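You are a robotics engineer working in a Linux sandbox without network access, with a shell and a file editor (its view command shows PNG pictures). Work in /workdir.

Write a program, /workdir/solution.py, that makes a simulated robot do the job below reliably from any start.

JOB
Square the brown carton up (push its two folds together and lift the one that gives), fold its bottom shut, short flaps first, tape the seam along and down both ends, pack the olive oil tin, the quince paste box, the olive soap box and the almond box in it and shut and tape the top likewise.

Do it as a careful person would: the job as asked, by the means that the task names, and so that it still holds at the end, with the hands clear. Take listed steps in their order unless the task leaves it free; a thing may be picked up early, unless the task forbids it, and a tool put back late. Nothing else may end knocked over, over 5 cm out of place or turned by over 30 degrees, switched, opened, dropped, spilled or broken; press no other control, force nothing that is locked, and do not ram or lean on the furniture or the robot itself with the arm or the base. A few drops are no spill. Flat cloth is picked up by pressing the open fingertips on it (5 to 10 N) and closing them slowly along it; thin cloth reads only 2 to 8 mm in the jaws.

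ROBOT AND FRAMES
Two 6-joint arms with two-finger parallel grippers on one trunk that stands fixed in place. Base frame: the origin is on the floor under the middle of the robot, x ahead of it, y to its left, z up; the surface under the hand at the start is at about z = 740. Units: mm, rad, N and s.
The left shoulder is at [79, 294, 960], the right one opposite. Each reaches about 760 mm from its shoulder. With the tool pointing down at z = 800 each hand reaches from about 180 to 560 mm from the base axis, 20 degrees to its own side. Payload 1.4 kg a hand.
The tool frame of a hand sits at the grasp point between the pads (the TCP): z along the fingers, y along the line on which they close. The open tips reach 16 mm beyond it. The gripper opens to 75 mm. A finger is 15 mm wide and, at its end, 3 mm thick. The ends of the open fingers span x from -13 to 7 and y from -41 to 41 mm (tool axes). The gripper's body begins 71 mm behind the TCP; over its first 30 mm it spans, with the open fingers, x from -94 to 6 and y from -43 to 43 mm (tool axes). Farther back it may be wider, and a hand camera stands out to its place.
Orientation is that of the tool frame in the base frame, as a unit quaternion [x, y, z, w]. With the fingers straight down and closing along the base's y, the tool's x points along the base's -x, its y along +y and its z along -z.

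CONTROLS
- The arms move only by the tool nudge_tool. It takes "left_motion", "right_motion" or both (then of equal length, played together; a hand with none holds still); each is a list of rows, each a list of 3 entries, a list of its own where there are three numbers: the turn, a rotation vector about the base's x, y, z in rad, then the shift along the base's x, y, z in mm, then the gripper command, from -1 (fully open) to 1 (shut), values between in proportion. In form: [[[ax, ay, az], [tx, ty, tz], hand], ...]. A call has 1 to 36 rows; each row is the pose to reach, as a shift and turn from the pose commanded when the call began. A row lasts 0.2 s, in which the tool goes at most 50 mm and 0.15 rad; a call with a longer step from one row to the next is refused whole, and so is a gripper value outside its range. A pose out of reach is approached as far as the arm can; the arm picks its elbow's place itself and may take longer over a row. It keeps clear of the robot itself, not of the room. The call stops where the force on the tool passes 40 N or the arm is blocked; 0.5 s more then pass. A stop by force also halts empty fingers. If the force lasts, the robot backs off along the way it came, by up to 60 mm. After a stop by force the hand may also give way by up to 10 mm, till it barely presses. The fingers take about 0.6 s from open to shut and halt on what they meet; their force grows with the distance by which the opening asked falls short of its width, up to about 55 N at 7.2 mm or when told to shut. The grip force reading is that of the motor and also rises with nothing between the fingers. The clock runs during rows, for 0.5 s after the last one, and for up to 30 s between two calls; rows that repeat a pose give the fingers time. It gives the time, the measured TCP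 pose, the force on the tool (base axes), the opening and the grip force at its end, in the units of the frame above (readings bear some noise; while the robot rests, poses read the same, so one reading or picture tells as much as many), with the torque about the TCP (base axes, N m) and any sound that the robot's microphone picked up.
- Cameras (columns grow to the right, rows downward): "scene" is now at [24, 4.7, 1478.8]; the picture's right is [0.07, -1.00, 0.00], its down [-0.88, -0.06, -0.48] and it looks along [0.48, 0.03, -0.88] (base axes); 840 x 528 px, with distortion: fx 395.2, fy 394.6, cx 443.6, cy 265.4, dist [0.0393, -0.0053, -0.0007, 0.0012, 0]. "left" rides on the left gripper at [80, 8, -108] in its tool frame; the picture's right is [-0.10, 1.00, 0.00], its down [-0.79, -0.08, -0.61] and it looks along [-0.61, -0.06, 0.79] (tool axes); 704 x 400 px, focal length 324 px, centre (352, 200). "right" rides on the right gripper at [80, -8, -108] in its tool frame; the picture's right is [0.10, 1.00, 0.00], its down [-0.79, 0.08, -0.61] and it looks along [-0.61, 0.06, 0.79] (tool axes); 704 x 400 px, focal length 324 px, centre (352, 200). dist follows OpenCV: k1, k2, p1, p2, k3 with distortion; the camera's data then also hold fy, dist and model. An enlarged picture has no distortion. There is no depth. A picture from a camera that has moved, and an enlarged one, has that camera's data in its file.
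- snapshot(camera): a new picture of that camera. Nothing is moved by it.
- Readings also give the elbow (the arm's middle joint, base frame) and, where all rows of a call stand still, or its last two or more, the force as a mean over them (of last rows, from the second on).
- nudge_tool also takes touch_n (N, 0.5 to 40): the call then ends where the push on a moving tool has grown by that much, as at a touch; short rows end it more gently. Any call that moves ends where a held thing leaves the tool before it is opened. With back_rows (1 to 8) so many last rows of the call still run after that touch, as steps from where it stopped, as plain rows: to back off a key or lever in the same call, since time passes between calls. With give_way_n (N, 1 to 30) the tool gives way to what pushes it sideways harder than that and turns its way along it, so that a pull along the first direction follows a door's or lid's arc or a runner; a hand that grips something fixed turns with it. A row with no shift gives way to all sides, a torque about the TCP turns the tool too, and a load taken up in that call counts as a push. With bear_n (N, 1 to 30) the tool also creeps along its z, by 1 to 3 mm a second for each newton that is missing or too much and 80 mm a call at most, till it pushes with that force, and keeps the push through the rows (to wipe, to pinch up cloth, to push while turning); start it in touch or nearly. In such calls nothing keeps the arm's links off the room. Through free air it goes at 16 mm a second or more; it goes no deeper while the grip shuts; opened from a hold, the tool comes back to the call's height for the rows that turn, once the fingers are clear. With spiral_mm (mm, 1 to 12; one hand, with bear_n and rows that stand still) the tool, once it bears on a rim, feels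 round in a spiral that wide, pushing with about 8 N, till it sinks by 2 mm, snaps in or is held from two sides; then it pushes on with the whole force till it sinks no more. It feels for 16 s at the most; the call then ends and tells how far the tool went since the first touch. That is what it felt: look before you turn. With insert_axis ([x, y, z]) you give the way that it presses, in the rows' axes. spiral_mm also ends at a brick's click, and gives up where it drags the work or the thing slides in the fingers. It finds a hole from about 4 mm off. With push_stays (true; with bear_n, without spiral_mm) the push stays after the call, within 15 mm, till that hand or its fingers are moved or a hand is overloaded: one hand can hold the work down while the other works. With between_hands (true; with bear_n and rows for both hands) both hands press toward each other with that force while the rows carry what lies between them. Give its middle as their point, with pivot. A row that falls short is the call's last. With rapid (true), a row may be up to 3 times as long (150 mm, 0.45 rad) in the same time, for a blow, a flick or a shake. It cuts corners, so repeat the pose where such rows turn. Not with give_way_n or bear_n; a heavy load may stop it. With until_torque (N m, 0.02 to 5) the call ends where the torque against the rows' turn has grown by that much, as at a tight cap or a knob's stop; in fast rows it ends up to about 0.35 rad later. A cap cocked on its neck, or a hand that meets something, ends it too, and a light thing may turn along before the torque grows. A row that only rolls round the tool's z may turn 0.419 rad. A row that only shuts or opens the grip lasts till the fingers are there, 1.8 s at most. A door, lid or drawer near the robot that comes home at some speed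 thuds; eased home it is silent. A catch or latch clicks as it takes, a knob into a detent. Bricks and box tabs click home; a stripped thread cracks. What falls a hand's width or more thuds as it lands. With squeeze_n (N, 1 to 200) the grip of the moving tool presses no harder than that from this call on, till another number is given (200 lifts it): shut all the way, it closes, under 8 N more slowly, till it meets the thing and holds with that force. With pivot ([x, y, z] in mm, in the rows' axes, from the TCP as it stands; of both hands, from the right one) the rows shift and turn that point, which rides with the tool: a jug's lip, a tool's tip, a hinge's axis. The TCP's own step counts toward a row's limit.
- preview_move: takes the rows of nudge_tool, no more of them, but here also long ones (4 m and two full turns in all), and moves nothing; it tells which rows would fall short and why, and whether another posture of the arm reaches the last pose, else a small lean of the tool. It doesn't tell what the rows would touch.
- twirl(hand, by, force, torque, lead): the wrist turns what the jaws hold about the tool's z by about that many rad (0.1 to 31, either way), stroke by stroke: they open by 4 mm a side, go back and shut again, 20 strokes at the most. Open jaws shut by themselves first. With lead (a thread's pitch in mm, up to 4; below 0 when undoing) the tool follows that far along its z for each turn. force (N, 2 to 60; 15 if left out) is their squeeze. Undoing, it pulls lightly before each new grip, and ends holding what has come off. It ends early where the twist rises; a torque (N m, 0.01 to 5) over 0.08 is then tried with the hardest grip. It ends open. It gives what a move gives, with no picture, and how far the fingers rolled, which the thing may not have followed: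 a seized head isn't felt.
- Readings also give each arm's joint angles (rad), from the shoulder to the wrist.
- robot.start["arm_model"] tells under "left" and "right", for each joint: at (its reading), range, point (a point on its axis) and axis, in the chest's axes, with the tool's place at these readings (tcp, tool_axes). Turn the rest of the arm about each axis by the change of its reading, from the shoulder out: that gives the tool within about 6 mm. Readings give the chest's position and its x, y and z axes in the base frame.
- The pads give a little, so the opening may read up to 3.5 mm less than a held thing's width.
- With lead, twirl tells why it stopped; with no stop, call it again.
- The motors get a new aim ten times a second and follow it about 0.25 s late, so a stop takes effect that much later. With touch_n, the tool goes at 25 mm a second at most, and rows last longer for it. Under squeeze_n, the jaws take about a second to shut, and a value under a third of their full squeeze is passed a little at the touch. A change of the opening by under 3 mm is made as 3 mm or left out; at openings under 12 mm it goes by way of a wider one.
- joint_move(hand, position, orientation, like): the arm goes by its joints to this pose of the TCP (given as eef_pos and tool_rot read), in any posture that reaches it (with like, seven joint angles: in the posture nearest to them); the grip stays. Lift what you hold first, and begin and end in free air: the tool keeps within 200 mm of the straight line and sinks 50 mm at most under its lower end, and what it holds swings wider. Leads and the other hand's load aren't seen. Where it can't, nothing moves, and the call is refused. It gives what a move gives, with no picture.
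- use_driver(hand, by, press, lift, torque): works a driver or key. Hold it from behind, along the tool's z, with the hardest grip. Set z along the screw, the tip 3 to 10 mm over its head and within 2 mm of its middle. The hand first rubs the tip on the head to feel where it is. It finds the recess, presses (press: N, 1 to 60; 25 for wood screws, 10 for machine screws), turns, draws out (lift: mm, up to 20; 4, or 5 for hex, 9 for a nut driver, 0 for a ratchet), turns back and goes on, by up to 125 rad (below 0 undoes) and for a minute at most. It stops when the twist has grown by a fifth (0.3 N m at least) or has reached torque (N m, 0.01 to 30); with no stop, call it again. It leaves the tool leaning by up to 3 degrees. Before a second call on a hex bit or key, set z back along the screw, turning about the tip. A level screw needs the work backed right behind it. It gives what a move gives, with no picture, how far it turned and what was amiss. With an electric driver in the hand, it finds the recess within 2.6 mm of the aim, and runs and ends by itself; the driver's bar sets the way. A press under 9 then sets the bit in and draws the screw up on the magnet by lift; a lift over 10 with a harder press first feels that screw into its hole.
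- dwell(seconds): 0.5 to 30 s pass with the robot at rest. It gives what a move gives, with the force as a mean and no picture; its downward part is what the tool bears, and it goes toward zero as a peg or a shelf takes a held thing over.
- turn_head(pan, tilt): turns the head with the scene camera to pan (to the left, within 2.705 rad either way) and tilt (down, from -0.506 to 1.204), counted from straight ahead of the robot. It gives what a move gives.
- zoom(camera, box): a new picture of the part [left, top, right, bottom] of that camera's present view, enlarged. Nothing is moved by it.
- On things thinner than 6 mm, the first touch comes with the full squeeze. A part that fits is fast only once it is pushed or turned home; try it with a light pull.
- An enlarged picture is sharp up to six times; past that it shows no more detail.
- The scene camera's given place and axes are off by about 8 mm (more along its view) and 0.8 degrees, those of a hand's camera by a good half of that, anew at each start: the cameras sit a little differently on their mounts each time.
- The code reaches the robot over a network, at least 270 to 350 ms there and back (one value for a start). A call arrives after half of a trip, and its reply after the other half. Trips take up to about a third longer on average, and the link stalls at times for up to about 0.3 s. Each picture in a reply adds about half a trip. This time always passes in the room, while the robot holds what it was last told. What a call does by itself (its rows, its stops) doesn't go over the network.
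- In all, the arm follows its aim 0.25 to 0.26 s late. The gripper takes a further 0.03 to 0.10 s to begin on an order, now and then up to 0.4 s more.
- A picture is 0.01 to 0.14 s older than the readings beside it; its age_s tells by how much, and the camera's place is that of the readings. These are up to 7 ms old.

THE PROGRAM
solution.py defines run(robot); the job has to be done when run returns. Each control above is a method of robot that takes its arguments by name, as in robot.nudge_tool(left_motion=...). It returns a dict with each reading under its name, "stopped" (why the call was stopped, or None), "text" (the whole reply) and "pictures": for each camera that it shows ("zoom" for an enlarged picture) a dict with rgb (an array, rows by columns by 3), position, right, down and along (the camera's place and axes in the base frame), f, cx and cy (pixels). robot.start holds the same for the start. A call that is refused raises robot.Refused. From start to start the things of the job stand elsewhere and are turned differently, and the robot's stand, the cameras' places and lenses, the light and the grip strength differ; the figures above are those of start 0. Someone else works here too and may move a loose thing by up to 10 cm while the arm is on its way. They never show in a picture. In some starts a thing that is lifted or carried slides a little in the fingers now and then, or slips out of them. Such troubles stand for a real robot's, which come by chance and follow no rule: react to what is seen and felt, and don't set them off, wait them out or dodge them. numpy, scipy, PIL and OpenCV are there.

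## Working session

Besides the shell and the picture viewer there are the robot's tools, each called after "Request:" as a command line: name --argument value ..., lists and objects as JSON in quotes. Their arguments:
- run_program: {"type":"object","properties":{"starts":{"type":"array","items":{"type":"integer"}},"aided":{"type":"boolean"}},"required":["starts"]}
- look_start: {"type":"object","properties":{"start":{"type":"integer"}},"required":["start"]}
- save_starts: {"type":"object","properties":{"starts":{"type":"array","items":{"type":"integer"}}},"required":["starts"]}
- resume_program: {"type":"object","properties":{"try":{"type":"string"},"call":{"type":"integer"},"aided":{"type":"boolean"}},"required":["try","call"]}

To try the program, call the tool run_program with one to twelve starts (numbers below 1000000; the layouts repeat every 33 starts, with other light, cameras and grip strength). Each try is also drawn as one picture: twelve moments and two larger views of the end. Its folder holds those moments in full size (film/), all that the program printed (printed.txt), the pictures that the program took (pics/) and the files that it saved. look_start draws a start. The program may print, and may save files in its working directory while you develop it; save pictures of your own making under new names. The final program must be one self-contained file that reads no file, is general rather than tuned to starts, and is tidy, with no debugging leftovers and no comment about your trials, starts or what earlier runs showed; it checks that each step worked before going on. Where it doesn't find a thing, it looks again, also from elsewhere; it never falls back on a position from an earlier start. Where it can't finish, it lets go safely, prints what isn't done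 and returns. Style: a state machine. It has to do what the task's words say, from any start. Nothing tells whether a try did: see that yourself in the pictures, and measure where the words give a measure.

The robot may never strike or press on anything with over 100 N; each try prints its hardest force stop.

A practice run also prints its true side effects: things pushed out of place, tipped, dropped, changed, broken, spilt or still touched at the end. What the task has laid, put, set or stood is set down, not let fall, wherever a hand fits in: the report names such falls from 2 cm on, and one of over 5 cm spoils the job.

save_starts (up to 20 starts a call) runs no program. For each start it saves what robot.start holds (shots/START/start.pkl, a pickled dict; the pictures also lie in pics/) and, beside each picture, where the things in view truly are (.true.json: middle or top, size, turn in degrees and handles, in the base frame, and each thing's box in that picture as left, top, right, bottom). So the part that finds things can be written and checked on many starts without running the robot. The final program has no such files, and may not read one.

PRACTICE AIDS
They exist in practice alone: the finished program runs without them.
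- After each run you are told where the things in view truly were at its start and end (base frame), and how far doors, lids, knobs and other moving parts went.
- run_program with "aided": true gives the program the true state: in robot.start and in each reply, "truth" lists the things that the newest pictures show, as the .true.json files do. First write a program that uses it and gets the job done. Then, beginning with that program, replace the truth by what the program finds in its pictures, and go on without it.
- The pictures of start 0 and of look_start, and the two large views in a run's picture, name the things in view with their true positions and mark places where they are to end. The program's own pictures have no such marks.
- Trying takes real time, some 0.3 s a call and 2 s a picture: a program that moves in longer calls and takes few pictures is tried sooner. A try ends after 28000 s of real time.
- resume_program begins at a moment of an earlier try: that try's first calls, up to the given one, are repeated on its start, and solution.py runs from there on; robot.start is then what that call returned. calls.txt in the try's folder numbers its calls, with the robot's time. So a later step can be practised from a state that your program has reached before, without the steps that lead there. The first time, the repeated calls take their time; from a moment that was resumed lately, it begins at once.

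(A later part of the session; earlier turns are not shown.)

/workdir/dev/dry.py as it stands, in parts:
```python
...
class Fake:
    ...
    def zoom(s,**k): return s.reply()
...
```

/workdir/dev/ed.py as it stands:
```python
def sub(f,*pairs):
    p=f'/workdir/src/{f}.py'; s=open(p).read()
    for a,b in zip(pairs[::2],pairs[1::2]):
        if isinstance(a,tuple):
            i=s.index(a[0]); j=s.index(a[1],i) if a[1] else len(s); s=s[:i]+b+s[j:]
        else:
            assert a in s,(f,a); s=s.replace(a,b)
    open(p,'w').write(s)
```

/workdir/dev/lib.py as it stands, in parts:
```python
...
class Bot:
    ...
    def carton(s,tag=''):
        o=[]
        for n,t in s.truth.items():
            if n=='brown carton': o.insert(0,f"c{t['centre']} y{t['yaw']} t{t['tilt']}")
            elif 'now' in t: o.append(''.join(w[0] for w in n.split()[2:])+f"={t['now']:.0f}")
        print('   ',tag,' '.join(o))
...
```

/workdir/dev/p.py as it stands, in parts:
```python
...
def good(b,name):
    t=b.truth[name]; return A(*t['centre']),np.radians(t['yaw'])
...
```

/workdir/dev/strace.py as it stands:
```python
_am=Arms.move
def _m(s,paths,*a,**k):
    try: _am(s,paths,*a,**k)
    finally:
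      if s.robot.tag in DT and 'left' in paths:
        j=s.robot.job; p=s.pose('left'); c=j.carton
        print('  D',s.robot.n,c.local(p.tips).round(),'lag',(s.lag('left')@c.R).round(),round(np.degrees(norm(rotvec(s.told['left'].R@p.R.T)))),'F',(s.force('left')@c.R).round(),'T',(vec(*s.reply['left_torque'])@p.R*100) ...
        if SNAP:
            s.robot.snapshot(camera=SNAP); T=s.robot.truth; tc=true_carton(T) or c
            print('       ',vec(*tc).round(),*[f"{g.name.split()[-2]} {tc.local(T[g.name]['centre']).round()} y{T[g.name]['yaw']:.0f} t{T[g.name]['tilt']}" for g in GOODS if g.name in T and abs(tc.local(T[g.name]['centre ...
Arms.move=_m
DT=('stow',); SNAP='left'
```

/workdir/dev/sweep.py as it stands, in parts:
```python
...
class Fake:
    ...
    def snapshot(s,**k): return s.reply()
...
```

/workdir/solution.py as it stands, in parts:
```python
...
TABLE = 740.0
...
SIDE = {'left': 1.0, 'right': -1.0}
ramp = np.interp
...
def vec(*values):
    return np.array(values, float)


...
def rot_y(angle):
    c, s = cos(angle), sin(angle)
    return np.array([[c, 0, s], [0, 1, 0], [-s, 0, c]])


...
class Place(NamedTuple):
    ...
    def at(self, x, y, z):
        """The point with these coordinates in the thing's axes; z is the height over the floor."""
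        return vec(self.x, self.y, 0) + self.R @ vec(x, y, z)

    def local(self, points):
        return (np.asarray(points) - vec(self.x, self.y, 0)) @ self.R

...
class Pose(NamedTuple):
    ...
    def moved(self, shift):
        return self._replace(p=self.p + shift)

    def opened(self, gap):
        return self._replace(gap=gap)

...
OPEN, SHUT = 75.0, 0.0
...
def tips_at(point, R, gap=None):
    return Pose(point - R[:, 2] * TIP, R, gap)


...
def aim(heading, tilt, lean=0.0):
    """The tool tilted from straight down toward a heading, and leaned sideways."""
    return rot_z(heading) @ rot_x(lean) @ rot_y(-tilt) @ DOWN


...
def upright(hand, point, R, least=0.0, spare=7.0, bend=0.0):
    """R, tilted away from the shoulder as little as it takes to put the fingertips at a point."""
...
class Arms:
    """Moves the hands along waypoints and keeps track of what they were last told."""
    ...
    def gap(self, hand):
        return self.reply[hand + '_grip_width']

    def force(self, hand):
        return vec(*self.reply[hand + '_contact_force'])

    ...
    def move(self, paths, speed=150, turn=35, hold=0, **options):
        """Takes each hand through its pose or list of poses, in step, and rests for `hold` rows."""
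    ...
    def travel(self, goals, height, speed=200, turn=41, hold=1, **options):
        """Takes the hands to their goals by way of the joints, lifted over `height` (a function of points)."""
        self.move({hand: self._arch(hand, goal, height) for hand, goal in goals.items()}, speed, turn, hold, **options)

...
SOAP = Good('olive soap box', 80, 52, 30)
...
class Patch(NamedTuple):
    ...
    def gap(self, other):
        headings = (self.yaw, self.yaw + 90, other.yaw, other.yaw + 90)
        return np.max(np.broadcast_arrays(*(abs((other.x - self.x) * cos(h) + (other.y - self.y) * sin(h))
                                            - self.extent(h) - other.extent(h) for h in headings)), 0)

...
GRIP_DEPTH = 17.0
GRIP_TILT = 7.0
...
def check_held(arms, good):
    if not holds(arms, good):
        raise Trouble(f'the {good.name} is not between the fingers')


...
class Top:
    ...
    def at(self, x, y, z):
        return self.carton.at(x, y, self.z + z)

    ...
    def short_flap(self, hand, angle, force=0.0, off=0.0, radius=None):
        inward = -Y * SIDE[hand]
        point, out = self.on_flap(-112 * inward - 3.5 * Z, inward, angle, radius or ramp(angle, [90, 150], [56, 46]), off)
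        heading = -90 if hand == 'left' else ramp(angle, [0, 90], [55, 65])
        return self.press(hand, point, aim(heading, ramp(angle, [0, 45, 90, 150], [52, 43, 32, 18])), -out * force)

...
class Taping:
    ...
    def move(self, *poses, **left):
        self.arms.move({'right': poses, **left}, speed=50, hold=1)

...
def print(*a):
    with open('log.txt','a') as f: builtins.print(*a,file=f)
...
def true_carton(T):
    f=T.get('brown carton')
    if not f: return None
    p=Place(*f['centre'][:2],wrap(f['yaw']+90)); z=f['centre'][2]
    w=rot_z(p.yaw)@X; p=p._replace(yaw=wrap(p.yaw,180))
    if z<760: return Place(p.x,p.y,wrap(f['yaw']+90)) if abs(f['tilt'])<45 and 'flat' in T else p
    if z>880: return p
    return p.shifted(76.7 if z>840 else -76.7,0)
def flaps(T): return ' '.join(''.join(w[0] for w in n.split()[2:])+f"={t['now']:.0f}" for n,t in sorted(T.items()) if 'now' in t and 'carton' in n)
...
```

```bash
cd /workdir; ./tl 137 60; ./sh 137 4 420 267-290
```

```text
== 137_start59
[267 t0] survey
[267 t0] stow
 D 268 [22 287 937] lag [-2 -1 6] 1 F [3 -1 -1] T [-3 3 -2] gap 51.8 20.0
 [419 6 -3] oil [-37 -24 767] y-90 t1 paste [40 -28 765] y-90 t4
 D 270 [-2 -8 947] lag [2 -2 1] 1 F [-4 3 -3] T [3 2 3] gap 51.8 20.3
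 [419 6 -3] oil [-37 -24 767] y-90 t1 paste [40 -28 765] y-90 t4 soap [-4 -22 952] y88 t8
 D 272 [2 -14 862] lag [-2 -1 -4] 1 F [-0 0 -1] T [3 3 -0] gap 51.8 20.3
 [419 6 -3] oil [-37 -24 767] y-90 t1 paste [40 -28 765] y-90 t4 soap [2 -28 865] y88 t3
 D 274 [-14 -36 833] lag [-23 10 -17] 7 F [4 -1 5] T [-23 -49 -2] gap 51.8 20.0
 [420 6 -3] oil [-38 -24 768] y-90 t0 paste [40 -28 764] y-90 t4 soap [-12 -53 837] y88 t5
 D 276 [-7 -50 823] lag [-28 22 -36] 10 F [1 -0 9] T [-55 -79 11] gap 51.8 20.1
 [424 7 -5] oil [-37 -26 768] y-91 t1 paste [40 -28 763] y-91 t4 soap [-6 -67 828] y87 t7
 D 278 [-11 -42 828] lag [-21 17 -26] 8 F [-2 3 6] T [-42 -61 8] gap 60.7 0.1
 [424 7 -5] oil [-37 -26 768] y-91 t1 paste [40 -28 763] y-91 t4 soap [-3 -69 801] y86 t8
 D 280 [-9 -24 840] lag [-1 0 8] 0 F [6 -5 -0] T [-1 -1 1] gap 61.1 0.0
 [422 7 -5] oil [-36 -26 767] y-91 t1 paste [41 -28 765] y-91 t4 soap [-3 -68 801] y86 t6
 D 282 [27 -40 830] lag [-7 13 -27] 5 F [2 -1 8] T [10 -51 2] gap 0.0 40.1
 [424 7 -5] oil [-37 -26 768] y-91 t1 paste [40 -28 763] y-91 t4 soap [-3 -69 801] y86 t8
 D 284 [9 -48 817] lag [-34 33 -42] 12 F [6 -1 11] T [22 -84 -25] gap 0.0 40.4
 [422 7 -5] oil [-36 -26 767] y-91 t1 paste [41 -28 765] y-91 t4 soap [-3 -68 801] y86 t6
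 D 286 [13 -32 829] lag [-12 7 -15] 4 F [-1 2 3] T [16 -33 -15] gap 0.0 40.6
 [422 7 -5] oil [-36 -26 767] y-91 t1 paste [41 -28 765] y-91 t4 soap [-3 -68 801] y86 t6
 D 288 [3 200 936] lag [-3 0 2] 0 F [4 -1 1] T [-3 3 -1] gap 0.0 39.7
 [422 7 -5] oil [-36 -26 767] y-91 t1 paste [41 -28 765] y-91 t4 soap [-3 -68 801] y86 t6
[289 t736] pack
 carton [422 7 -5] err [0.8 -6.4 2 ] g0.88 t91 ltf=1 
 shift almond box drag [634 336 164] [552 343 166]
[300 t762] pack
 carton [422 7 -5] err [0.8 -6.7 2 ] g0.87 t91 ltf=1 
[310 t783] stow
 D 311 [21 350 945] lag [-1 -1 6] 1 F [3 1 1] T [0 -2 -5] gap 52.8 18.8
 [422 7 -5] oil [-36 -26 767] y-91 t1 paste [41 -28 765] y-91 t4 soap [-3 -68 801] y86 t6
 D 313 [-3 -9 956] lag [2 -1 0] 1 F [-1 1 -1] T [6 0 2] gap 52.8 17.9
 [422 7 -5] oil [-36 -26 767] y-91 t1 paste [41 -28 765] y-91 t4 soap [-3 -68 801] y86 t6 almond [-4 -21 952] y86 t8
 D 315 [2 -14 870] lag [-2 -1 -4] 0 F [-0 -1 1] T [-1 2 2] gap 52.8 19.2
 [422 7 -5] oil [-36 -26 767] y-91 t1 paste [41 -28 765] y-91 t4 soap [-3 -68 801] y86 t6 almond [2 -26 865] y87 t2
 D 317 [38 -47 842] lag [2 21 -24] 6 F [-3 0 9] T [35 -78 -1] gap 52.8 18.2
 [424 7 -5] oil [-37 -26 768] y-91 t1 paste [40 -29 764] y-91 t1 soap [1 -70 801] y87 t12 almond [35 -62 841] y85 t18
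 D 319 [44 -33 807] lag [-6 8 -18] 3 F [-1 2 5] T [31 -48 0] gap 52.8 18.6
 [420 3 -1] oil [-46 -22 768] y-94 t1 paste [39 -28 763] y-88 t1 soap [-8 -57 796] y89 t50 almond [42 -44 806] y87 t19
 D 321 [43 -26 807] lag [-5 2 -3] 2 F [-1 2 0] T [-4 -14 -6] gap 63.0 0.6
 [419 3 -1] oil [-47 -21 767] y-92 t0 paste [40 -27 764] y-88 t1 soap [-8 -56 796] y89 t53 almond [45 -42 801] y88 t4
 D 323 [11 -25 863] lag [-1 1 -7] 1 F [-4 4 0] T [-8 -1 3] gap 62.7 0.1
 [418 3 -1] oil [-46 -21 767] y-92 t1 paste [40 -27 765] y-88 t2 soap [-8 -56 796] y89 t51 almond [46 -42 800] y89 t2
 D 325 [1 199 942] lag [-1 1 4] 0 F [4 -1 1] T [2 1 1] gap 62.7 0.1
 [418 3 -1] oil [-46 -21 767] y-92 t1 paste [40 -27 765] y-88 t2 soap [-8 -56 796] y89 t51 almond [46 -42 800] y89 t2
[326 t809] pack
 carton [418 3 -1] err [1.3 -5.6 0.2] g0.73 t91 ltf=1 
[328 t816] fold_short
 [418.3 3.3 -1 ] ltf=1
Done.
```

View /workdir/m.png

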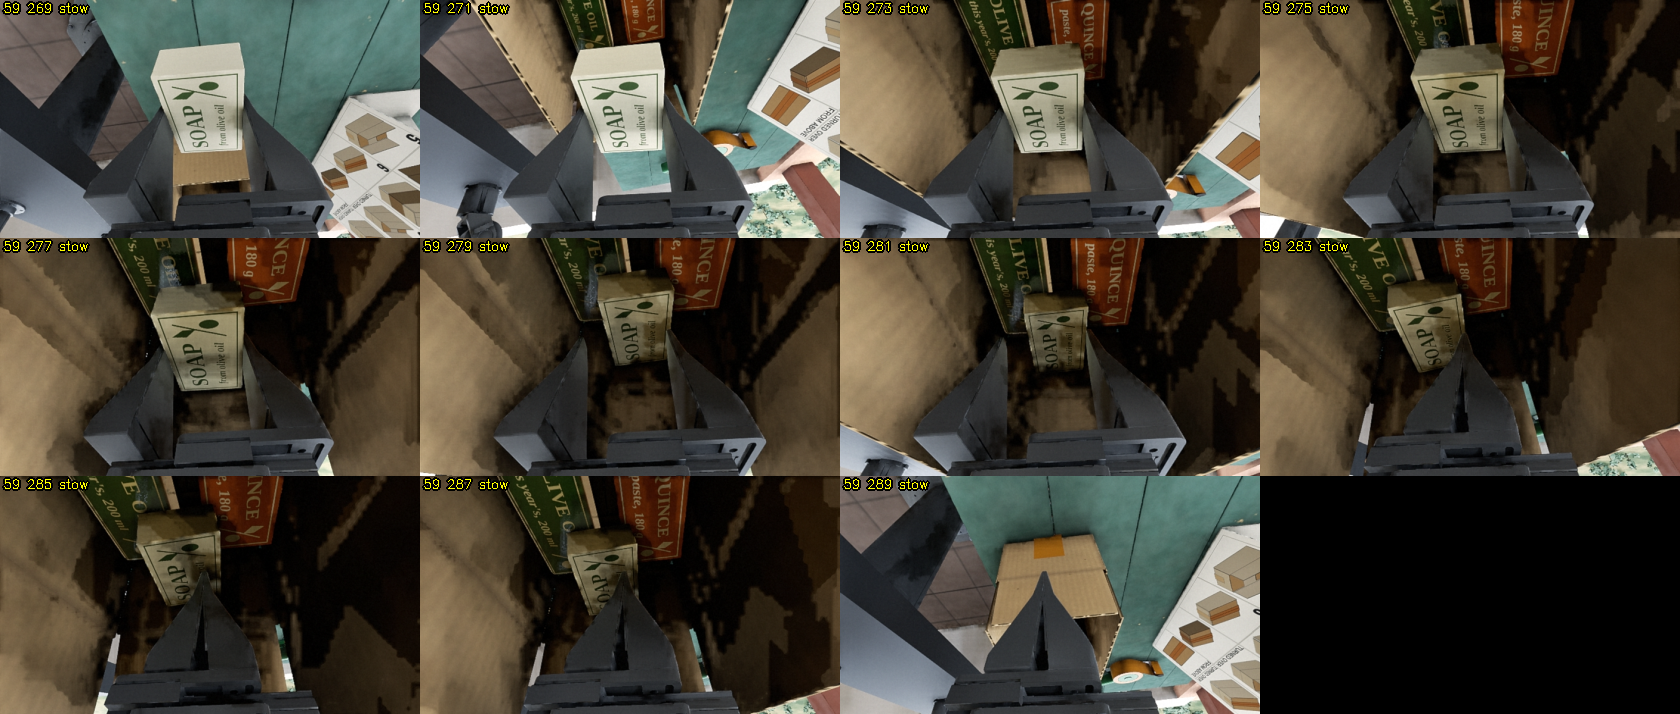

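```bash
cd /workdir/dev; python3 - <<'E'
from ed import sub
sub('f_moves',
('        self.x, self.lean = (42','    def back_out'),
'''        self.x, self.lean = (42, 16.6) if self.row > 0 else (-37, -12)
        self.y = -20.0

    def pose(self, x, y, underside, lean=0.0):
        point = self.carton.at(x, y, underside + self.good.height - GRIP_DEPTH)
        R = self.carton.R @ rot_y(-lean) @ aim(-90, GRIP_TILT)
        return tips_at(point, R if lean else upright('left', point, R))

    def in_row(self, up, off=0.0, lean=1.0):
        return self.pose(self.x - off * self.row, self.y, self.floor + up, self.lean * lean)

    def over_row(self):
        return self.pose(10 * self.row, self.y, 835, self.lean / 2)

    def bring_in(self):
        arms, start = self.arms, self.carton.local(self.arms.told['left'].tips)
        arms.travel({'left': self.pose(np.clip(start[0], -100, 20), max(start[1], 230), 930)}, lambda points: TABLE + 80)
        arms.move({'left': [self.pose(0, 100, 935), self.pose(0, -10, 935)]}, speed=120, hold=1)
        check_held(arms, self.good)
        arms.move({'left': [self.pose(0, -10, 880), self.pose(0, -15, 845)]}, speed=100, hold=1)

    def lower(self, lag):
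        """The hand only just fits between the short flaps. Where it lands on one, it is swung toward it."""
        for _ in range(4):
            down = [self.over_row(), self.in_row(self.clear - self.floor), self.in_row(12)]
            self.arms.move({'left': [pose.moved(lag) for pose in down]}, speed=60, hold=1)
            _, aside, short = (self.arms.lag('left') - lag) @ self.carton.R
            if short > -10:
                return
            self.y += 10 * np.sign(aside)

    def set_down(self):
        """Sets the good down and lets go; a stop on the way down means that it has arrived."""
        arms, lag = self.arms, self.arms.lag('left')
        with suppress(Trouble):
            self.lower(lag)
            arms.move({'left': self.in_row(-8, 2).moved(lag)}, speed=40, hold=1)
        arms.move({'left': self.in_row(4, 4).opened(self.good.width + 9)}, hold=3, squeeze_n=200)
        arms.move({'left': [self.in_row(30, 8, 0.9), self.over_row()]}, speed=100)
        if self.good == SOAP:
            self.push_to_wall()
        arms.move({'left': [self.pose(0, -10, 870), self.pose(0, -10, 925), self.pose(0, 200, 925)]}, speed=100)

    def push_to_wall(self):
        """Makes room for the other row."""
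        arms = self.arms
        arms.move({'left': [self.pose(20, self.y, self.floor + up).opened(SHUT) for up in (45, 40, 4)]}, speed=60, hold=1)
        arms.move({'left': self.pose(-20, self.y, self.floor + 4, -8).moved(arms.lag('left'))}, speed=40, hold=1)
        arms.move({'left': self.pose(0, self.y, self.floor + 15)}, speed=100)

''')
E
cd ..; FIX=0 ./dv fold_short 130_start59 267; cat dev/strace.py >> solution.py
```

```text
(no output)
```

Request:
resume_program --try "130_start59" --call 267 --aided true

```text
start 59: the program ran to its end; ended at 817 s after 62 calls; force stops 0; side effects: none; picture: runs/138_start59/film.png
truly, at the start (base frame, mm): brown carton middle [418.0, -66.0, 742.0], turned -89.0 degrees; olive oil tin middle [529.0, 148.0, 759.0], turned 23.0 degrees; brown carton inside top [374.0, -67.0, 818.0], turned -89.0 degrees; quince paste box middle [401.0, 300.0, 756.0], turned -3.0 degrees; olive soap box middle [661.0, 112.0, 755.0], turned 169.0 degrees; almond box middle [633.0, 335.0, 759.0], turned 164.0 degrees; brown carton left bottom flap middle [333.0, -33.0, 748.0], turned to 0.0 degrees (shut 90.0, open 0.0); brown carton front bottom flap middle [330.0, -68.0, 742.0], turned to 0.0 degrees (shut 90.0, open 0.0); brown carton left wall middle [417.0, -31.0, 748.0], turned to 2.0 degrees (shut 90.0, open 0.0); brown carton back bottom flap middle [333.0, -218.0, 751.0], turned to 0.0 degrees (shut 90.0, open 0.0); brown carton back wall middle [422.0, -216.0, 751.0], turned to 178.0 degrees (shut 90.0, open 0.0); brown carton left top flap middle [502.0, -28.0, 748.0], turned to 0.0 degrees (shut 90.0, open 0.0); brown carton front top flap middle [507.0, -63.0, 742.0], turned to 0.0 degrees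 (shut 90.0, open 0.0); brown carton back top flap middle [511.0, -213.0, 751.0], turned to 0.0 degrees (shut 90.0, open 0.0)
truly, at the end (base frame, mm): brown carton middle [496.0, 2.0, 795.0], turned -93.0 degrees; olive oil tin middle [381.0, -17.0, 767.0], turned -90.0 degrees; quince paste box middle [458.0, -24.0, 765.0], turned -90.0 degrees; olive soap box middle [372.0, -27.0, 801.0], turned 91.0 degrees; almond box middle [458.0, -25.0, 800.0], turned 87.0 degrees; brown carton left top flap middle [423.0, 114.0, 879.0], turned to 1.2 degrees (shut 90.0, open 0.0); green tape gun middle [615.0, -500.0, 769.0], turned 25.0 degrees
truly, parts that move: brown carton left bottom flap turns from 90 (shut) to 0 (open) degrees: 0 at the start, 0 to 89.9 on the way, 89.7 at the end; brown carton front bottom flap turns from 90 (shut) to 0 (open) degrees: 0 at the start, 0 to 88.9 on the way, 88.9 at the end; brown carton left wall turns from 90 (shut) to 0 (open) degrees: 2 at the start, 2 to 87.4 on the way, 87.4 at the end; brown carton back bottom flap turns from 90 (shut) to 0 (open) degrees: 0 at the start, 0 to 90.2 on the way, 90.1 at the end; brown carton back wall turns from 90 (shut) to 0 (open) degrees: 178 at the start, 92.6 to 178 on the way, 92.6 at the end; brown carton left top flap turns from 90 (shut) to 0 (open) degrees: 0 at the start, 0 to 1.2 on the way, 1.2 at the end; brown carton front top flap turns from 90 (shut) to 0 (open) degrees: 0 at the start, 0 to 0.6 on the way, 0.6 at the end; brown carton back top flap turns from 90 (shut) to 0 (open) degrees: 0 at the start, -1.5 to 0 on the way, -1.4 at the end
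```

```bash
cd /workdir; ./tl 138 70
```

```text
== 138_start59
[267 t0] survey
[267 t0] stow
 D 268 [20 287 937] lag [-1 -1 6] 1 F [2 -1 -1] T [-3 4 -2] gap 51.8 20.0
 [419 6 -3] paste [40 -28 765] y-90 t4
 D 270 [-3 -7 947] lag [3 -3 1] 1 F [-3 2 -3] T [2 2 2] gap 51.8 20.3
 [419 6 -3] oil [-37 -24 767] y-90 t1 paste [40 -28 765] y-90 t4 soap [-4 -22 952] y88 t8
 D 272 [1 -13 859] lag [-1 -2 -1] 0 F [-4 4 -2] T [-1 1 0] gap 51.8 20.3
 [419 6 -3] oil [-37 -24 767] y-90 t1 paste [40 -28 765] y-90 t4 soap [1 -27 862] y88 t3
 D 274 [-35 -20 812] lag [-3 -2 -3] 0 F [1 1 -0] T [-1 3 1] gap 51.8 19.9
 [419 6 -3] oil [-37 -24 767] y-90 t1 paste [40 -28 765] y-90 t4 soap [-34 -35 814] y88 t9
 D 276 [-34 -20 803] lag [-2 -2 -14] 0 F [1 1 4] T [-17 -26 6] gap 51.8 20.0
 [419 6 -3] oil [-37 -24 767] y-90 t1 paste [40 -28 765] y-90 t4 soap [-33 -36 805] y88 t8
 D 278 [-34 -18 804] lag [1 -2 -2] 1 F [-4 3 -1] T [-4 -1 -2] gap 61.1 0.0
 [419 6 -3] oil [-37 -25 767] y-90 t1 paste [40 -28 765] y-90 t4 soap [-36 -36 801] y88 t1
 D 280 [-15 -18 837] lag [5 -2 11] 2 F [7 -6 0] T [7 -1 -5] gap 61.1 0.0
 [419 6 -3] oil [-37 -25 767] y-90 t1 paste [40 -28 765] y-90 t4 soap [-36 -36 801] y88 t1
 D 282 [30 -38 825] lag [-9 17 -23] 6 F [4 -3 8] T [13 -60 -1] gap 0.0 40.2
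 [421 6 -3] oil [-38 -25 768] y-90 t1 paste [39 -28 763] y-90 t4 soap [-35 -36 802] y88 t1
 D 284 [-16 -8 788] lag [-13 4 -9] 3 F [3 -2 2] T [-6 0 2] gap 0.0 40.6
 [419 6 -3] oil [-37 -24 767] y-90 t1 paste [40 -28 765] y-90 t4 soap [-45 -35 801] y91 t1
 D 286 [-0 -18 810] lag [-0 -2 3] 1 F [-5 6 -1] T [-3 -8 -2] gap 0.0 39.8
 [419 6 -3] oil [-37 -24 767] y-90 t1 paste [40 -28 765] y-90 t4 soap [-46 -35 801] y91 t1
 D 288 [2 199 936] lag [-2 1 2] 0 F [4 -1 1] T [-0 1 -4] gap 0.0 40.3
 [419 6 -3] paste [40 -28 765] y-90 t4 soap [-46 -35 801] y91 t1
[289 t735] pack
 carton [419 6 -3] err [1.1 -5.3 1.5] g0.84 t91 ltf=1 
 shift almond box drag [634 336 164] [552 343 166]
[300 t762] pack
 carton [419 6 -3] err [1.1 -5.3 1.5] g0.83 t91 ltf=1 
[310 t783] stow
 D 311 [21 346 946] lag [-2 -2 5] 1 F [4 1 0] T [-7 1 2] gap 52.8 18.1
 [419 6 -3] paste [40 -28 765] y-90 t4 soap [-46 -35 801] y91 t1
 D 313 [-2 -10 956] lag [1 -0 0] 1 F [-4 3 -2] T [3 -3 5] gap 52.8 18.5
 [419 6 -3] oil [-37 -24 767] y-90 t1 paste [40 -28 765] y-90 t4 soap [-46 -35 801] y91 t1 almond [-3 -20 953] y88 t7
 D 315 [2 -14 870] lag [-2 -1 -4] 0 F [2 -1 1] T [-2 4 3] gap 52.8 18.0
 [419 6 -3] oil [-37 -24 767] y-90 t1 paste [40 -28 765] y-90 t4 soap [-46 -35 801] y91 t1 almond [1 -24 866] y88 t2
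 D 317 [38 -22 813] lag [2 0 -5] 1 F [0 0 -0] T [7 -4 -3] gap 52.8 18.3
 [419 6 -3] oil [-37 -24 767] y-90 t1 paste [40 -28 765] y-90 t4 soap [-46 -35 801] y91 t1 almond [36 -32 811] y89 t17
 D 319 [40 -23 807] lag [-2 1 -19] 1 F [-1 2 8] T [23 -14 2] gap 52.8 18.4
 [421 6 -3] oil [-38 -25 768] y-90 t1 paste [39 -29 763] y-90 t1 soap [-45 -35 802] y91 t1 almond [37 -33 806] y89 t18
 D 321 [40 -21 805] lag [-2 1 -1] 1 F [1 0 0] T [-2 0 -4] gap 62.7 0.3
 [419 6 -3] oil [-37 -25 767] y-90 t1 paste [40 -28 765] y-90 t4 soap [-46 -35 801] y91 t1 almond [41 -30 800] y87 t4
 D 323 [11 -17 849] lag [-1 -3 7] 1 F [-0 -1 -1] T [-4 -1 -2] gap 62.7 0.1
 [419 6 -3] oil [-37 -25 767] y-90 t1 paste [40 -28 765] y-90 t4 soap [-46 -35 801] y91 t1 almond [40 -29 800] y87 t4
 D 325 [2 198 943] lag [-2 2 3] 0 F [3 -2 1] T [-4 -4 -2] gap 62.7 0.1
 [419 6 -3] oil [-37 -25 767] y-90 t1 paste [40 -28 765] y-90 t4 soap [-46 -35 801] y91 t1 almond [40 -29 800] y87 t4
[326 t809] pack
 carton [419 6 -3] err [0.7 -5.3 1.7] g0.72 t91 ltf=1 
[328 t816] fold_short
 [419.4 6 -3 ] ltf=1
Done.
```

```bash
cd /workdir; sed -i 's/self.pose(20, self.y, self.floor + up)/self.pose(20, y, self.floor + up)/; s/self.pose(-20, self.y, self.floor + 4, -8)/self.pose(-20, y, self.floor + 4, -8)/; s/self.pose(0, self.y, self.floor + 15)/self.pose(0, y, self.floor + 15)/' src/f_moves.py; python3 - <<'E'
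import sys; sys.path.insert(0,'/workdir/dev')
from ed import sub
sub('f_moves','''        """Makes room for the other row."""
        arms = self.arms
''','''        """Makes room for the other row."""
        arms, y = self.arms, self.y + 8
''')
E
./lg 130_start50 40 'stand|short|long|take_gun'; ./lg 130_start53 40 'stand|short|long|take_gun'; ls dev
```

```text
== 130_start50
[105] stand | [495 -33 1] g0.97 [80.8] t0
[117] start_short | [481 -71 8] g0.88 rbf=-1
[124] fold_short | [480 -72 7] g0.88 
[130] fold_long | [481 -72 7] g0.92 
[144] take_gun | [507 -70 3] g0.89 
[156] take_gun | [430 -67 54] g0.85 
[165] take_gun
[210] take_gun | [586 33 -7] g0.85 
[222] take_gun | [432 -61 56] g0.76 
[231] take_gun
== 130_start53
[75] stand | [504 -43 -3] g0.96 [84] t0
[87] start_short | [477 -71 10] g0.85 rbf=-1
[94] fold_short | [477 -69 9] g0.81 
[100] fold_long | [479 -68 9] g0.90 
[114] take_gun | [517 -65 3] g0.89 
[127] take_gun | [431 -65 55] g0.85 
[136] take_gun
camerr.py
col.py
dry.py
dtrace.py
e1.py
e2.py
e3.py
e4.py
e5.py
ed.py
fake.py
g.py
guard.py
h.py
head.py
kin.py
lay.py
lib.py
lookend.py
many.py
p.py
plan.txt
reach1.py
scan.py
scenes.pkl
sim.py
strace.py
sweep.py
t.py
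t1.py
t2.py
t_cage.py
t_cal.py
t_card.py
t_col.py
t_false.py
t_find.py
t_good.py
t_gun.py
t_hue.py
t_k.py
t_lean.py
t_mask.py
t_plan.py
t_reach.py
t_roller.py
t_spot.py
t_stow.py
t_sun.py
t_top.py
tips.py
tp.py
tp2.py
trace.py
tstep.py
ttrace.py
vis.py
x.py
x_slip.py
```

```bash
cd /workdir; cat > dev/ftrace.py <<'E'
_am=Arms.move
def _m(s,paths,*a,**k):
    try: _am(s,paths,*a,**k)
    finally:
      if s.robot.tag in DT:
        j=s.robot.job; n=s.robot.n; s.robot.snapshot(camera='scene') if SNAP=='scene' else s.robot.zoom(camera='scene',box=j.eyes.box); T=s.robot.truth; c=true_carton(T) or j.carton
        print('  F',n,vec(*c).round(),f"t{T.get('brown carton',{}).get('tilt')}",flaps(T),*[f"{h[0].upper()} {(c.local(s.pose(h).tips)-Z*j.end.hinge).round()} lag{(s.lag(h)@c.R).round()} F{(s.force(h)@c.R).round()} g{s.gap(h)}" for h in SIDE])
Arms.move=_m
DT=('fold_long',); SNAP='zoom'
E
FIX=0 ./dv take_gun 130_start53 100; cat dev/ftrace.py >> solution.py
```

```text
(no output)
```

Request:
resume_program --try "130_start53" --call 100 --aided true

```text
start 53: the program ran to its end; ended at 307 s after 28 calls; force stops 0; side effects: none; picture: runs/139_start53/film.png
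truly, at the start (base frame, mm): brown carton middle [451.0, -89.0, 742.0], turned -108.0 degrees; olive oil tin middle [436.0, 326.0, 759.0], turned 39.0 degrees; brown carton inside top [408.0, -75.0, 818.0], turned -108.0 degrees; quince paste box middle [487.0, 105.0, 756.0], turned 17.0 degrees; olive soap box middle [334.0, 181.0, 755.0], turned 107.0 degrees; almond box middle [703.0, 215.0, 759.0], turned -68.0 degrees; brown carton front bottom flap middle [366.0, -62.0, 742.0], turned to 0.0 degrees (shut 90.0, open 0.0); brown carton left bottom flap middle [380.0, -30.0, 748.0], turned to 0.0 degrees (shut 90.0, open 0.0); brown carton back bottom flap middle [321.0, -205.0, 751.0], turned to 0.0 degrees (shut 90.0, open 0.0); brown carton left wall middle [461.0, -55.0, 748.0], turned to 2.0 degrees (shut 90.0, open 0.0); brown carton back wall middle [405.0, -232.0, 751.0], turned to 178.0 degrees (shut 90.0, open 0.0); brown carton left top flap middle [542.0, -81.0, 748.0], turned to 0.0 degrees (shut 90.0, open 0.0); brown carton front top flap middle [535.0, -116.0, 742.0], turned to 0.0 degrees (shut 90.0, open 0.0); brown carton back top flap middle [490.0, -259.0, 751.0], turned to 0.0 degrees (shut 90.0, open 0.0)
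truly, at the end (base frame, mm): brown carton middle [438.0, -68.0, 866.0], turned -88.0 degrees; olive oil tin middle [436.0, 326.0, 759.0], turned 39.0 degrees; brown carton inside top [515.0, -66.0, 911.0], turned -88.0 degrees; quince paste box middle [441.0, 441.0, 756.0], turned 1.0 degrees; olive soap box middle [332.0, 253.0, 755.0], turned 180.0 degrees; almond box middle [556.0, 368.0, 759.0], turned -52.0 degrees; green tape gun middle [458.0, -526.0, 769.0], turned 15.0 degrees
truly, parts that move: brown carton front bottom flap turns from 90 (shut) to 0 (open) degrees: 0 at the start, -2.2 to 41.6 on the way, 20.4 at the end; brown carton left bottom flap turns from 90 (shut) to 0 (open) degrees: 0 at the start, 0 to 162.1 on the way, 94.4 at the end; brown carton back bottom flap turns from 90 (shut) to 0 (open) degrees: 0 at the start, -2.6 to 80.4 on the way, 46.6 at the end; brown carton left wall turns from 90 (shut) to 0 (open) degrees: 2 at the start, 2 to 135 on the way, 87.4 at the end; brown carton back wall turns from 90 (shut) to 0 (open) degrees: 178 at the start, 45 to 178 on the way, 92.6 at the end; brown carton left top flap turns from 90 (shut) to 0 (open) degrees: 0 at the start, 0 to 0 on the way, -0 at the end; brown carton front top flap turns from 90 (shut) to 0 (open) degrees: 0 at the start, -1.2 to 8.4 on the way, -1.2 at the end; brown carton back top flap turns from 90 (shut) to 0 (open) degrees: 0 at the start, 0 to 4.6 on the way, 1.5 at the end
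```

```bash
cd /workdir; grep -v heard runs/139*/log.txt | sed 's/  */ /g; s/\. / /g; s/\.\]/]/g; s/\[ /[/g; s/[lrb]w=[0-9]* //g; s/[lrbf]tf=-*[0-9] //g'; ./sh 139 4 420 104-125
```

```text
[100 t0] survey
[100 t0] fold_long
 F 101 [479 -68 9] t90 L [-66 601 78] lag[-2 1 1] F[3 0 2] g0.0 R [-275 -452 78] lag[-1 0 1] F[1 -1 -0] g0.0
 carton [479 -68 9] err [0.6 -1.5 -1.5] g0.91 t90 
 F 104 [479 -68 9] t90 bbf=-2 fbf=-2 lbf=94 rbf=92 L [81 149 37] lag[0 -2 -3] F[-4 1 -0] g50.2 R [-20 -64 50] lag[-1 1 -5] F[1 -1 1] g0.0
 F 107 [479 -68 9] t90 bbf=-2 fbf=-2 lbf=94 rbf=92 L [77 84 37] lag[2 -3 -3] F[-3 1 1] g50.2 R [-20 -65 24] lag[-1 2 -4] F[-0 -0 1] g0.0
 F 109 [479 -66 8] t90 bbf=-2 fbf=-1 lbf=94 rbf=92 L [77 83 37] lag[1 -2 -3] F[-1 1 1] g2.9 R [-20 -67 23] lag[-1 1 -3] F[0 -0 1] g0.0
 F 111 [479 -66 8] t90 bbf=-3 fbf=-1 lbf=94 rbf=104 L [78 83 34] lag[-11 7 -48] F[1 1 8] g2.9 R [-21 -68 -11] lag[-3 -0 -10] F[-2 1 2] g0.0
 F 113 [483 -65 8] t90 bbf=80 fbf=-1 lbf=96 rbf=105 L [40 82 10] lag[-20 7 -80] F[-0 3 11] g2.9 R [-26 -68 -12] lag[-2 -1 -9] F[0 0 2] g0.0
 F 115 [483 -65 8] t90 bbf=80 fbf=-2 lbf=96 rbf=97 L [40 82 10] lag[-20 7 -80] F[-1 3 10] g2.9 R [-113 49 46] lag[3 4 1] F[-2 -1 -1] g0.0
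 F 117 [480 -68 7] t90 bbf=80 fbf=42 lbf=96 rbf=94 L [38 83 10] lag[-30 1 -82] F[3 3 11] g2.9 R [-29 52 39] lag[-16 -8 -39] F[-3 -2 6] g0.0
 F 119 [484 -67 7] t90 bbf=47 fbf=38 lbf=96 rbf=94 L [50 83 29] lag[-6 1 -14] F[1 1 0] g2.9 R [-44 52 27] lag[-19 -11 -38] F[-2 -1 7] g0.0
 F 121 [484 -67 7] t90 bbf=47 fbf=38 lbf=96 rbf=94 L [47 84 21] lag[-0 -1 2] F[-0 1 -1] g29.9 R [-44 52 27] lag[-19 -11 -38] F[-2 -1 8] g0.0
 F 123 [510 -70 4] t90 bbf=47 fbf=20 lbf=94 rbf=92 L [16 149 20] lag[-3 1 3] F[2 -0 -1] g29.9 R [-102 18 -48] lag[-2 -1 -5] F[-1 -2 1] g0.0
 F 125 [515 -65 2] t90 bbf=47 fbf=20 lbf=94 rbf=92 L [6 146 20] lag[-3 1 3] F[2 -0 -3] g29.9 R [-123 46 73] lag[-2 -2 3] F[2 2 -0] g0.0
[126 t300] take_gun
 [514.7 -65.3 2 ] 
Done.
```

View /workdir/m.png

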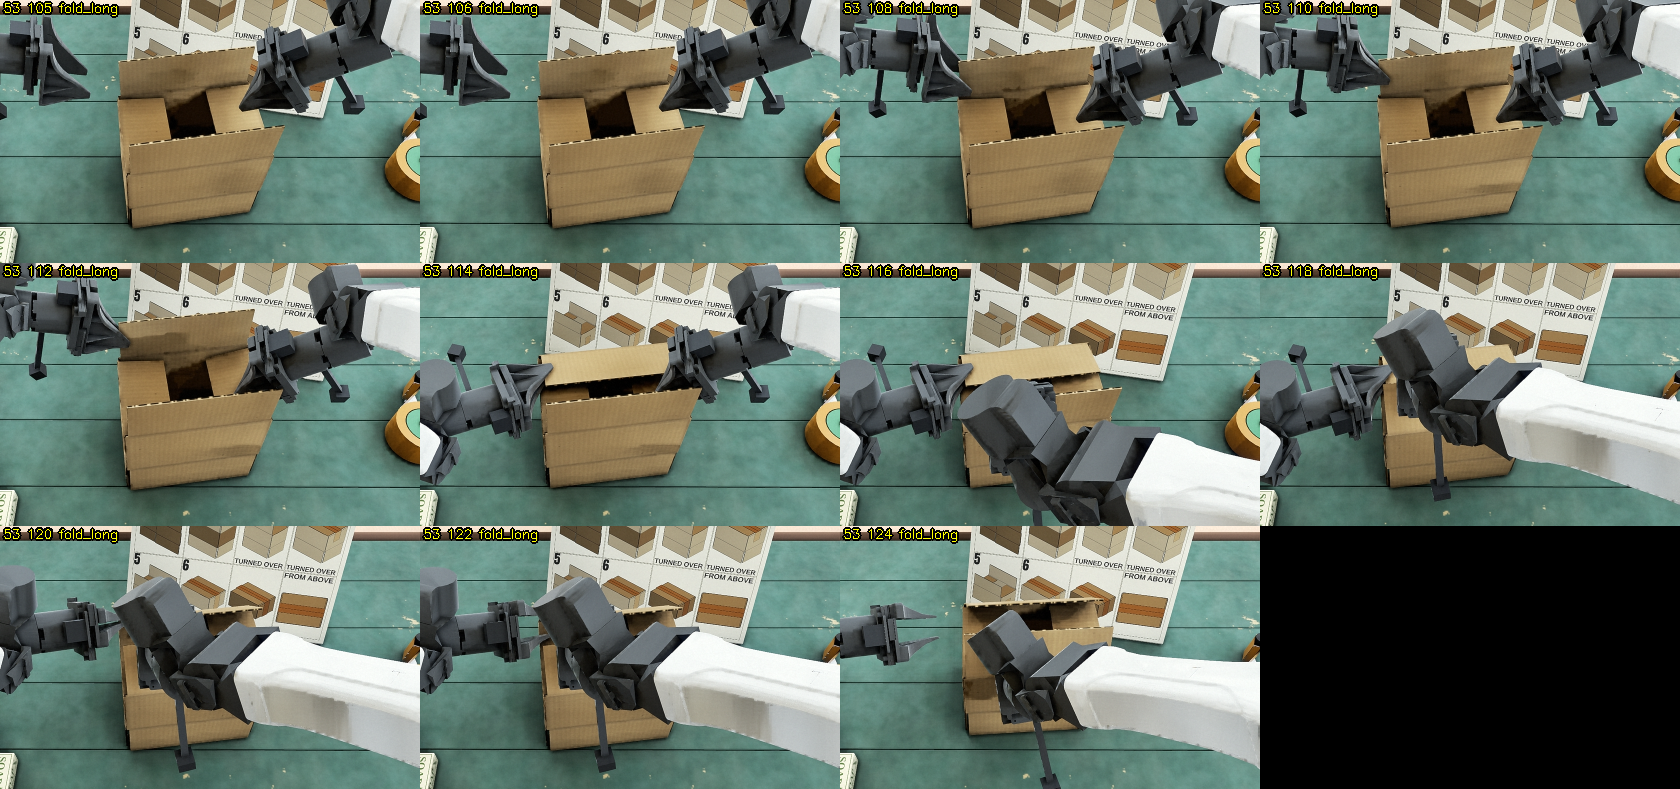

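```bash
cd /workdir; cat > ft <<'E'
#!/bin/bash
for d in /workdir/runs/$1*; do echo "== $(basename $d)"; grep -v -E 'heard|survey' $d/log.txt | tail -${2:-60} | sed 's/  */ /g; s/\. / /g; s/\.\]/]/g; s/\[ /[/g; s/[lrb]w=[0-9]* //g; s/ t90//; s/ g0.0//g' | sed "${3:-s/[lrbf]tf=-*[0-9] //g}" | cut -c1-200; done
E
chmod +x ft; FIX=0 ./dv take_gun 130_start52 359; cat dev/ftrace.py >> solution.py
```

```text
(no output)
```

Request:
resume_program --try "130_start52" --call 359 --aided true

```text
start 52: the program ran to its end; ended at 953 s after 23 calls; force stops 0; side effects: parcel soap was dropped, not set down; olive soap box was let fall 14 cm into its place; picture: runs/140_start52/film.png
truly, at the start (base frame, mm): brown carton middle [442.0, -222.0, 742.0], turned -10.0 degrees; olive oil tin middle [370.0, 86.0, 759.0], turned 179.0 degrees; brown carton inside top [434.0, -266.0, 818.0], turned -10.0 degrees; quince paste box middle [456.0, 183.0, 756.0], turned 2.0 degrees; olive soap box middle [496.0, 20.0, 755.0], turned 129.0 degrees; almond box middle [610.0, 126.0, 759.0], turned 71.0 degrees; brown carton left wall middle [408.0, -216.0, 748.0], turned to 2.0 degrees (shut 90.0, open 0.0); brown carton left top flap middle [422.0, -132.0, 748.0], turned to 0.0 degrees (shut 90.0, open 0.0); brown carton left bottom flap middle [393.0, -299.0, 748.0], turned to 0.0 degrees (shut 90.0, open 0.0); brown carton front top flap middle [458.0, -134.0, 742.0], turned to 0.0 degrees (shut 90.0, open 0.0); brown carton front bottom flap middle [427.0, -309.0, 742.0], turned to 0.0 degrees (shut 90.0, open 0.0); brown carton back wall middle [590.0, -248.0, 751.0], turned to 178.0 degrees (shut 90.0, open 0.0); brown carton back top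 flap middle [605.0, -160.0, 751.0], turned to 0.0 degrees (shut 90.0, open 0.0); brown carton back bottom flap middle [574.0, -335.0, 751.0], turned to 0.0 degrees (shut 90.0, open 0.0); spindle block middle [400.0, 788.0, 755.0], turned -90.0 degrees
truly, at the end (base frame, mm): brown carton middle [558.0, -84.0, 792.0], turned -87.0 degrees; quince paste box middle [525.0, -100.0, 762.0], turned -82.0 degrees; olive soap box middle [466.0, -108.0, 800.0], turned 91.0 degrees; almond box middle [530.0, -97.0, 797.0], turned -88.0 degrees; green tape gun middle [541.0, -503.0, 769.0], turned 26.0 degrees; spindle block middle [400.0, 788.0, 755.0], turned -90.0 degrees; steel press disc middle [560.0, 796.0, 806.0], turned 0.0 degrees
truly, parts that move: brown carton left wall turns from 90 (shut) to 0 (open) degrees: 2 at the start, 2 to 87.6 on the way, 87.6 at the end; brown carton left top flap turns from 90 (shut) to 0 (open) degrees: 0 at the start, 0 to 28.9 on the way, 13.5 at the end; brown carton left bottom flap turns from 90 (shut) to 0 (open) degrees: 0 at the start, 0 to 89.9 on the way, 89.7 at the end; brown carton front top flap turns from 90 (shut) to 0 (open) degrees: 0 at the start, -7.1 to 1.4 on the way, 1.4 at the end; brown carton front bottom flap turns from 90 (shut) to 0 (open) degrees: 0 at the start, 0 to 90.3 on the way, 90 at the end; brown carton back wall turns from 90 (shut) to 0 (open) degrees: 178 at the start, 92.4 to 178 on the way, 92.4 at the end; brown carton back top flap turns from 90 (shut) to 0 (open) degrees: 0 at the start, -1.5 to 2.8 on the way, 1.1 at the end; brown carton back bottom flap turns from 90 (shut) to 0 (open) degrees: 0 at the start, 0 to 90.1 on the way, 90 at the end
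```

```bash
cd /workdir; ./ft 140 60 's/[lrbf]bf=-*[0-9]* //g'; ./sh 140 3 560 364-375
```

```text
== 140_start52
[359 t0] fold_long
 F 360 [477 -79 6] L [-93 610 151] lag[-3 -1 1] F[1 1 0] R [-246 -458 152] lag[-3 3 1] F[2 -3 2]
 carton [477 -79 6] err [0.7 -2.4 1.6] g0.86 
 F 363 [477 -79 6] btf=1 ftf=0 ltf=14 rtf=61 L [76 153 37] lag[-3 -3 -3] F[2 1 0] g49.6 R [-15 -70 51] lag[-3 4 -6] F[-2 0 0]
 F 366 [480 -82 4] btf=1 ftf=0 ltf=17 rtf=65 L [72 102 37] lag[-3 -11 -3] F[-3 4 1] g49.6 R [-16 -65 26] lag[-3 3 -6] F[-0 -1 1]
 F 368 [482 -85 3] btf=1 ftf=-2 ltf=13 rtf=66 L [71 102 38] lag[-5 -7 -4] F[-3 3 0] g2.4 R [-16 -62 26] lag[-3 3 -6] F[-0 -1 2]
 F 370 [482 -85 3] btf=1 ftf=-2 ltf=13 rtf=100 L [71 102 35] lag[-21 3 -47] F[-2 3 7] g2.4 R [-16 -60 -4] lag[-7 -3 -16] F[-0 0 4]
 >> 372 stopped in row 5 (left hand): the held thing left the tool; the commanded pose is now the measured one
 F 372 [481 -88 3] btf=1 ftf=1 ltf=14 rtf=96 L [49 111 3] lag[0 0 0] F[-2 1 -0] R [-14 -55 -0] lag[0 0 0] F[1 0 1]
fold_long: stopped in row 5 (left hand): the held thing left the tool; the commanded pose is now the measured one
 F 374 [481 -88 3] btf=1 ftf=1 ltf=14 rtf=96 L [48 111 2] lag[0 -0 1] F[-2 1 1] g25.2 R [-14 -55 -0] lag[0 -0 -0] F[-2 -0 2] g25.2
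 F 376 [481 -88 3] btf=1 ftf=1 ltf=14 rtf=61 L [44 135 54] lag[-2 4 2] F[3 -1 -2] g25.2 R [-20 -78 51] lag[3 -2 10] F[0 1 -2] g25.2
 F 378 [481 -88 3] L [-130 609 149] lag[-1 3 3] F[-1 -0 -2] R [-229 -462 148] lag[-0 3 4] F[4 -2 2]
 ^^^^^^^^^^^^^^^^^^^^^^^^^^^^
ValueError: troubles
```

View /workdir/m.png

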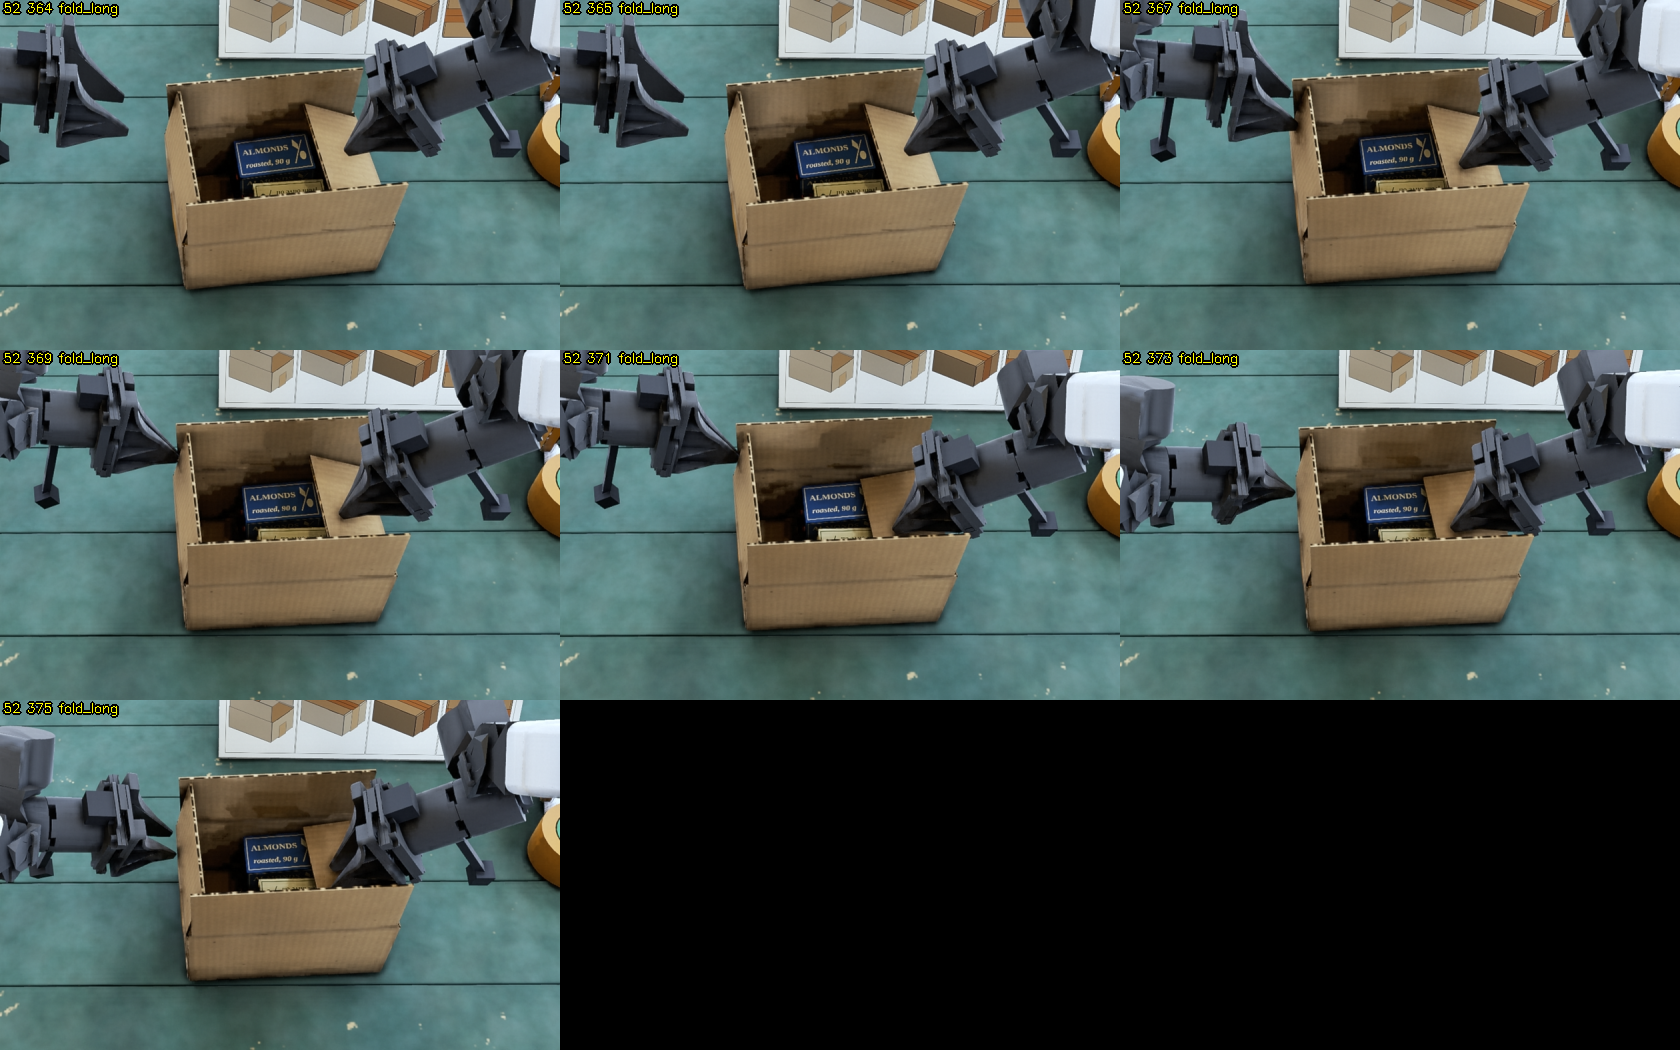

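```bash
cd /workdir; FIX=0 ./dv fold_long 130_start52 353; cat dev/ftrace.py >> solution.py; cat >> solution.py <<'E'
DT=('fold_short',)
def fold_short(arms, top, limits):
    def pose(hand, angle, firm):
        angle = min(angle, limits[hand])
        return top.short_flap(hand, angle, firm * ramp(angle, [0, 15, 50, 90, 150], [0, 6, 5, 4, 6]))
    most = max(limits.values())
    for angle in np.linspace(0, most, 12)[:9]: arms.move({hand: pose(hand, angle, 1) for hand in SIDE}, speed=80)
    arms.move({hand: [pose(hand, angle, 0) for angle in np.linspace(most, 90, 4)] + [top.short_flap(hand, 70, 0, 70, 30)] for hand in SIDE}, speed=100)
E
```

```text
(no output)
```

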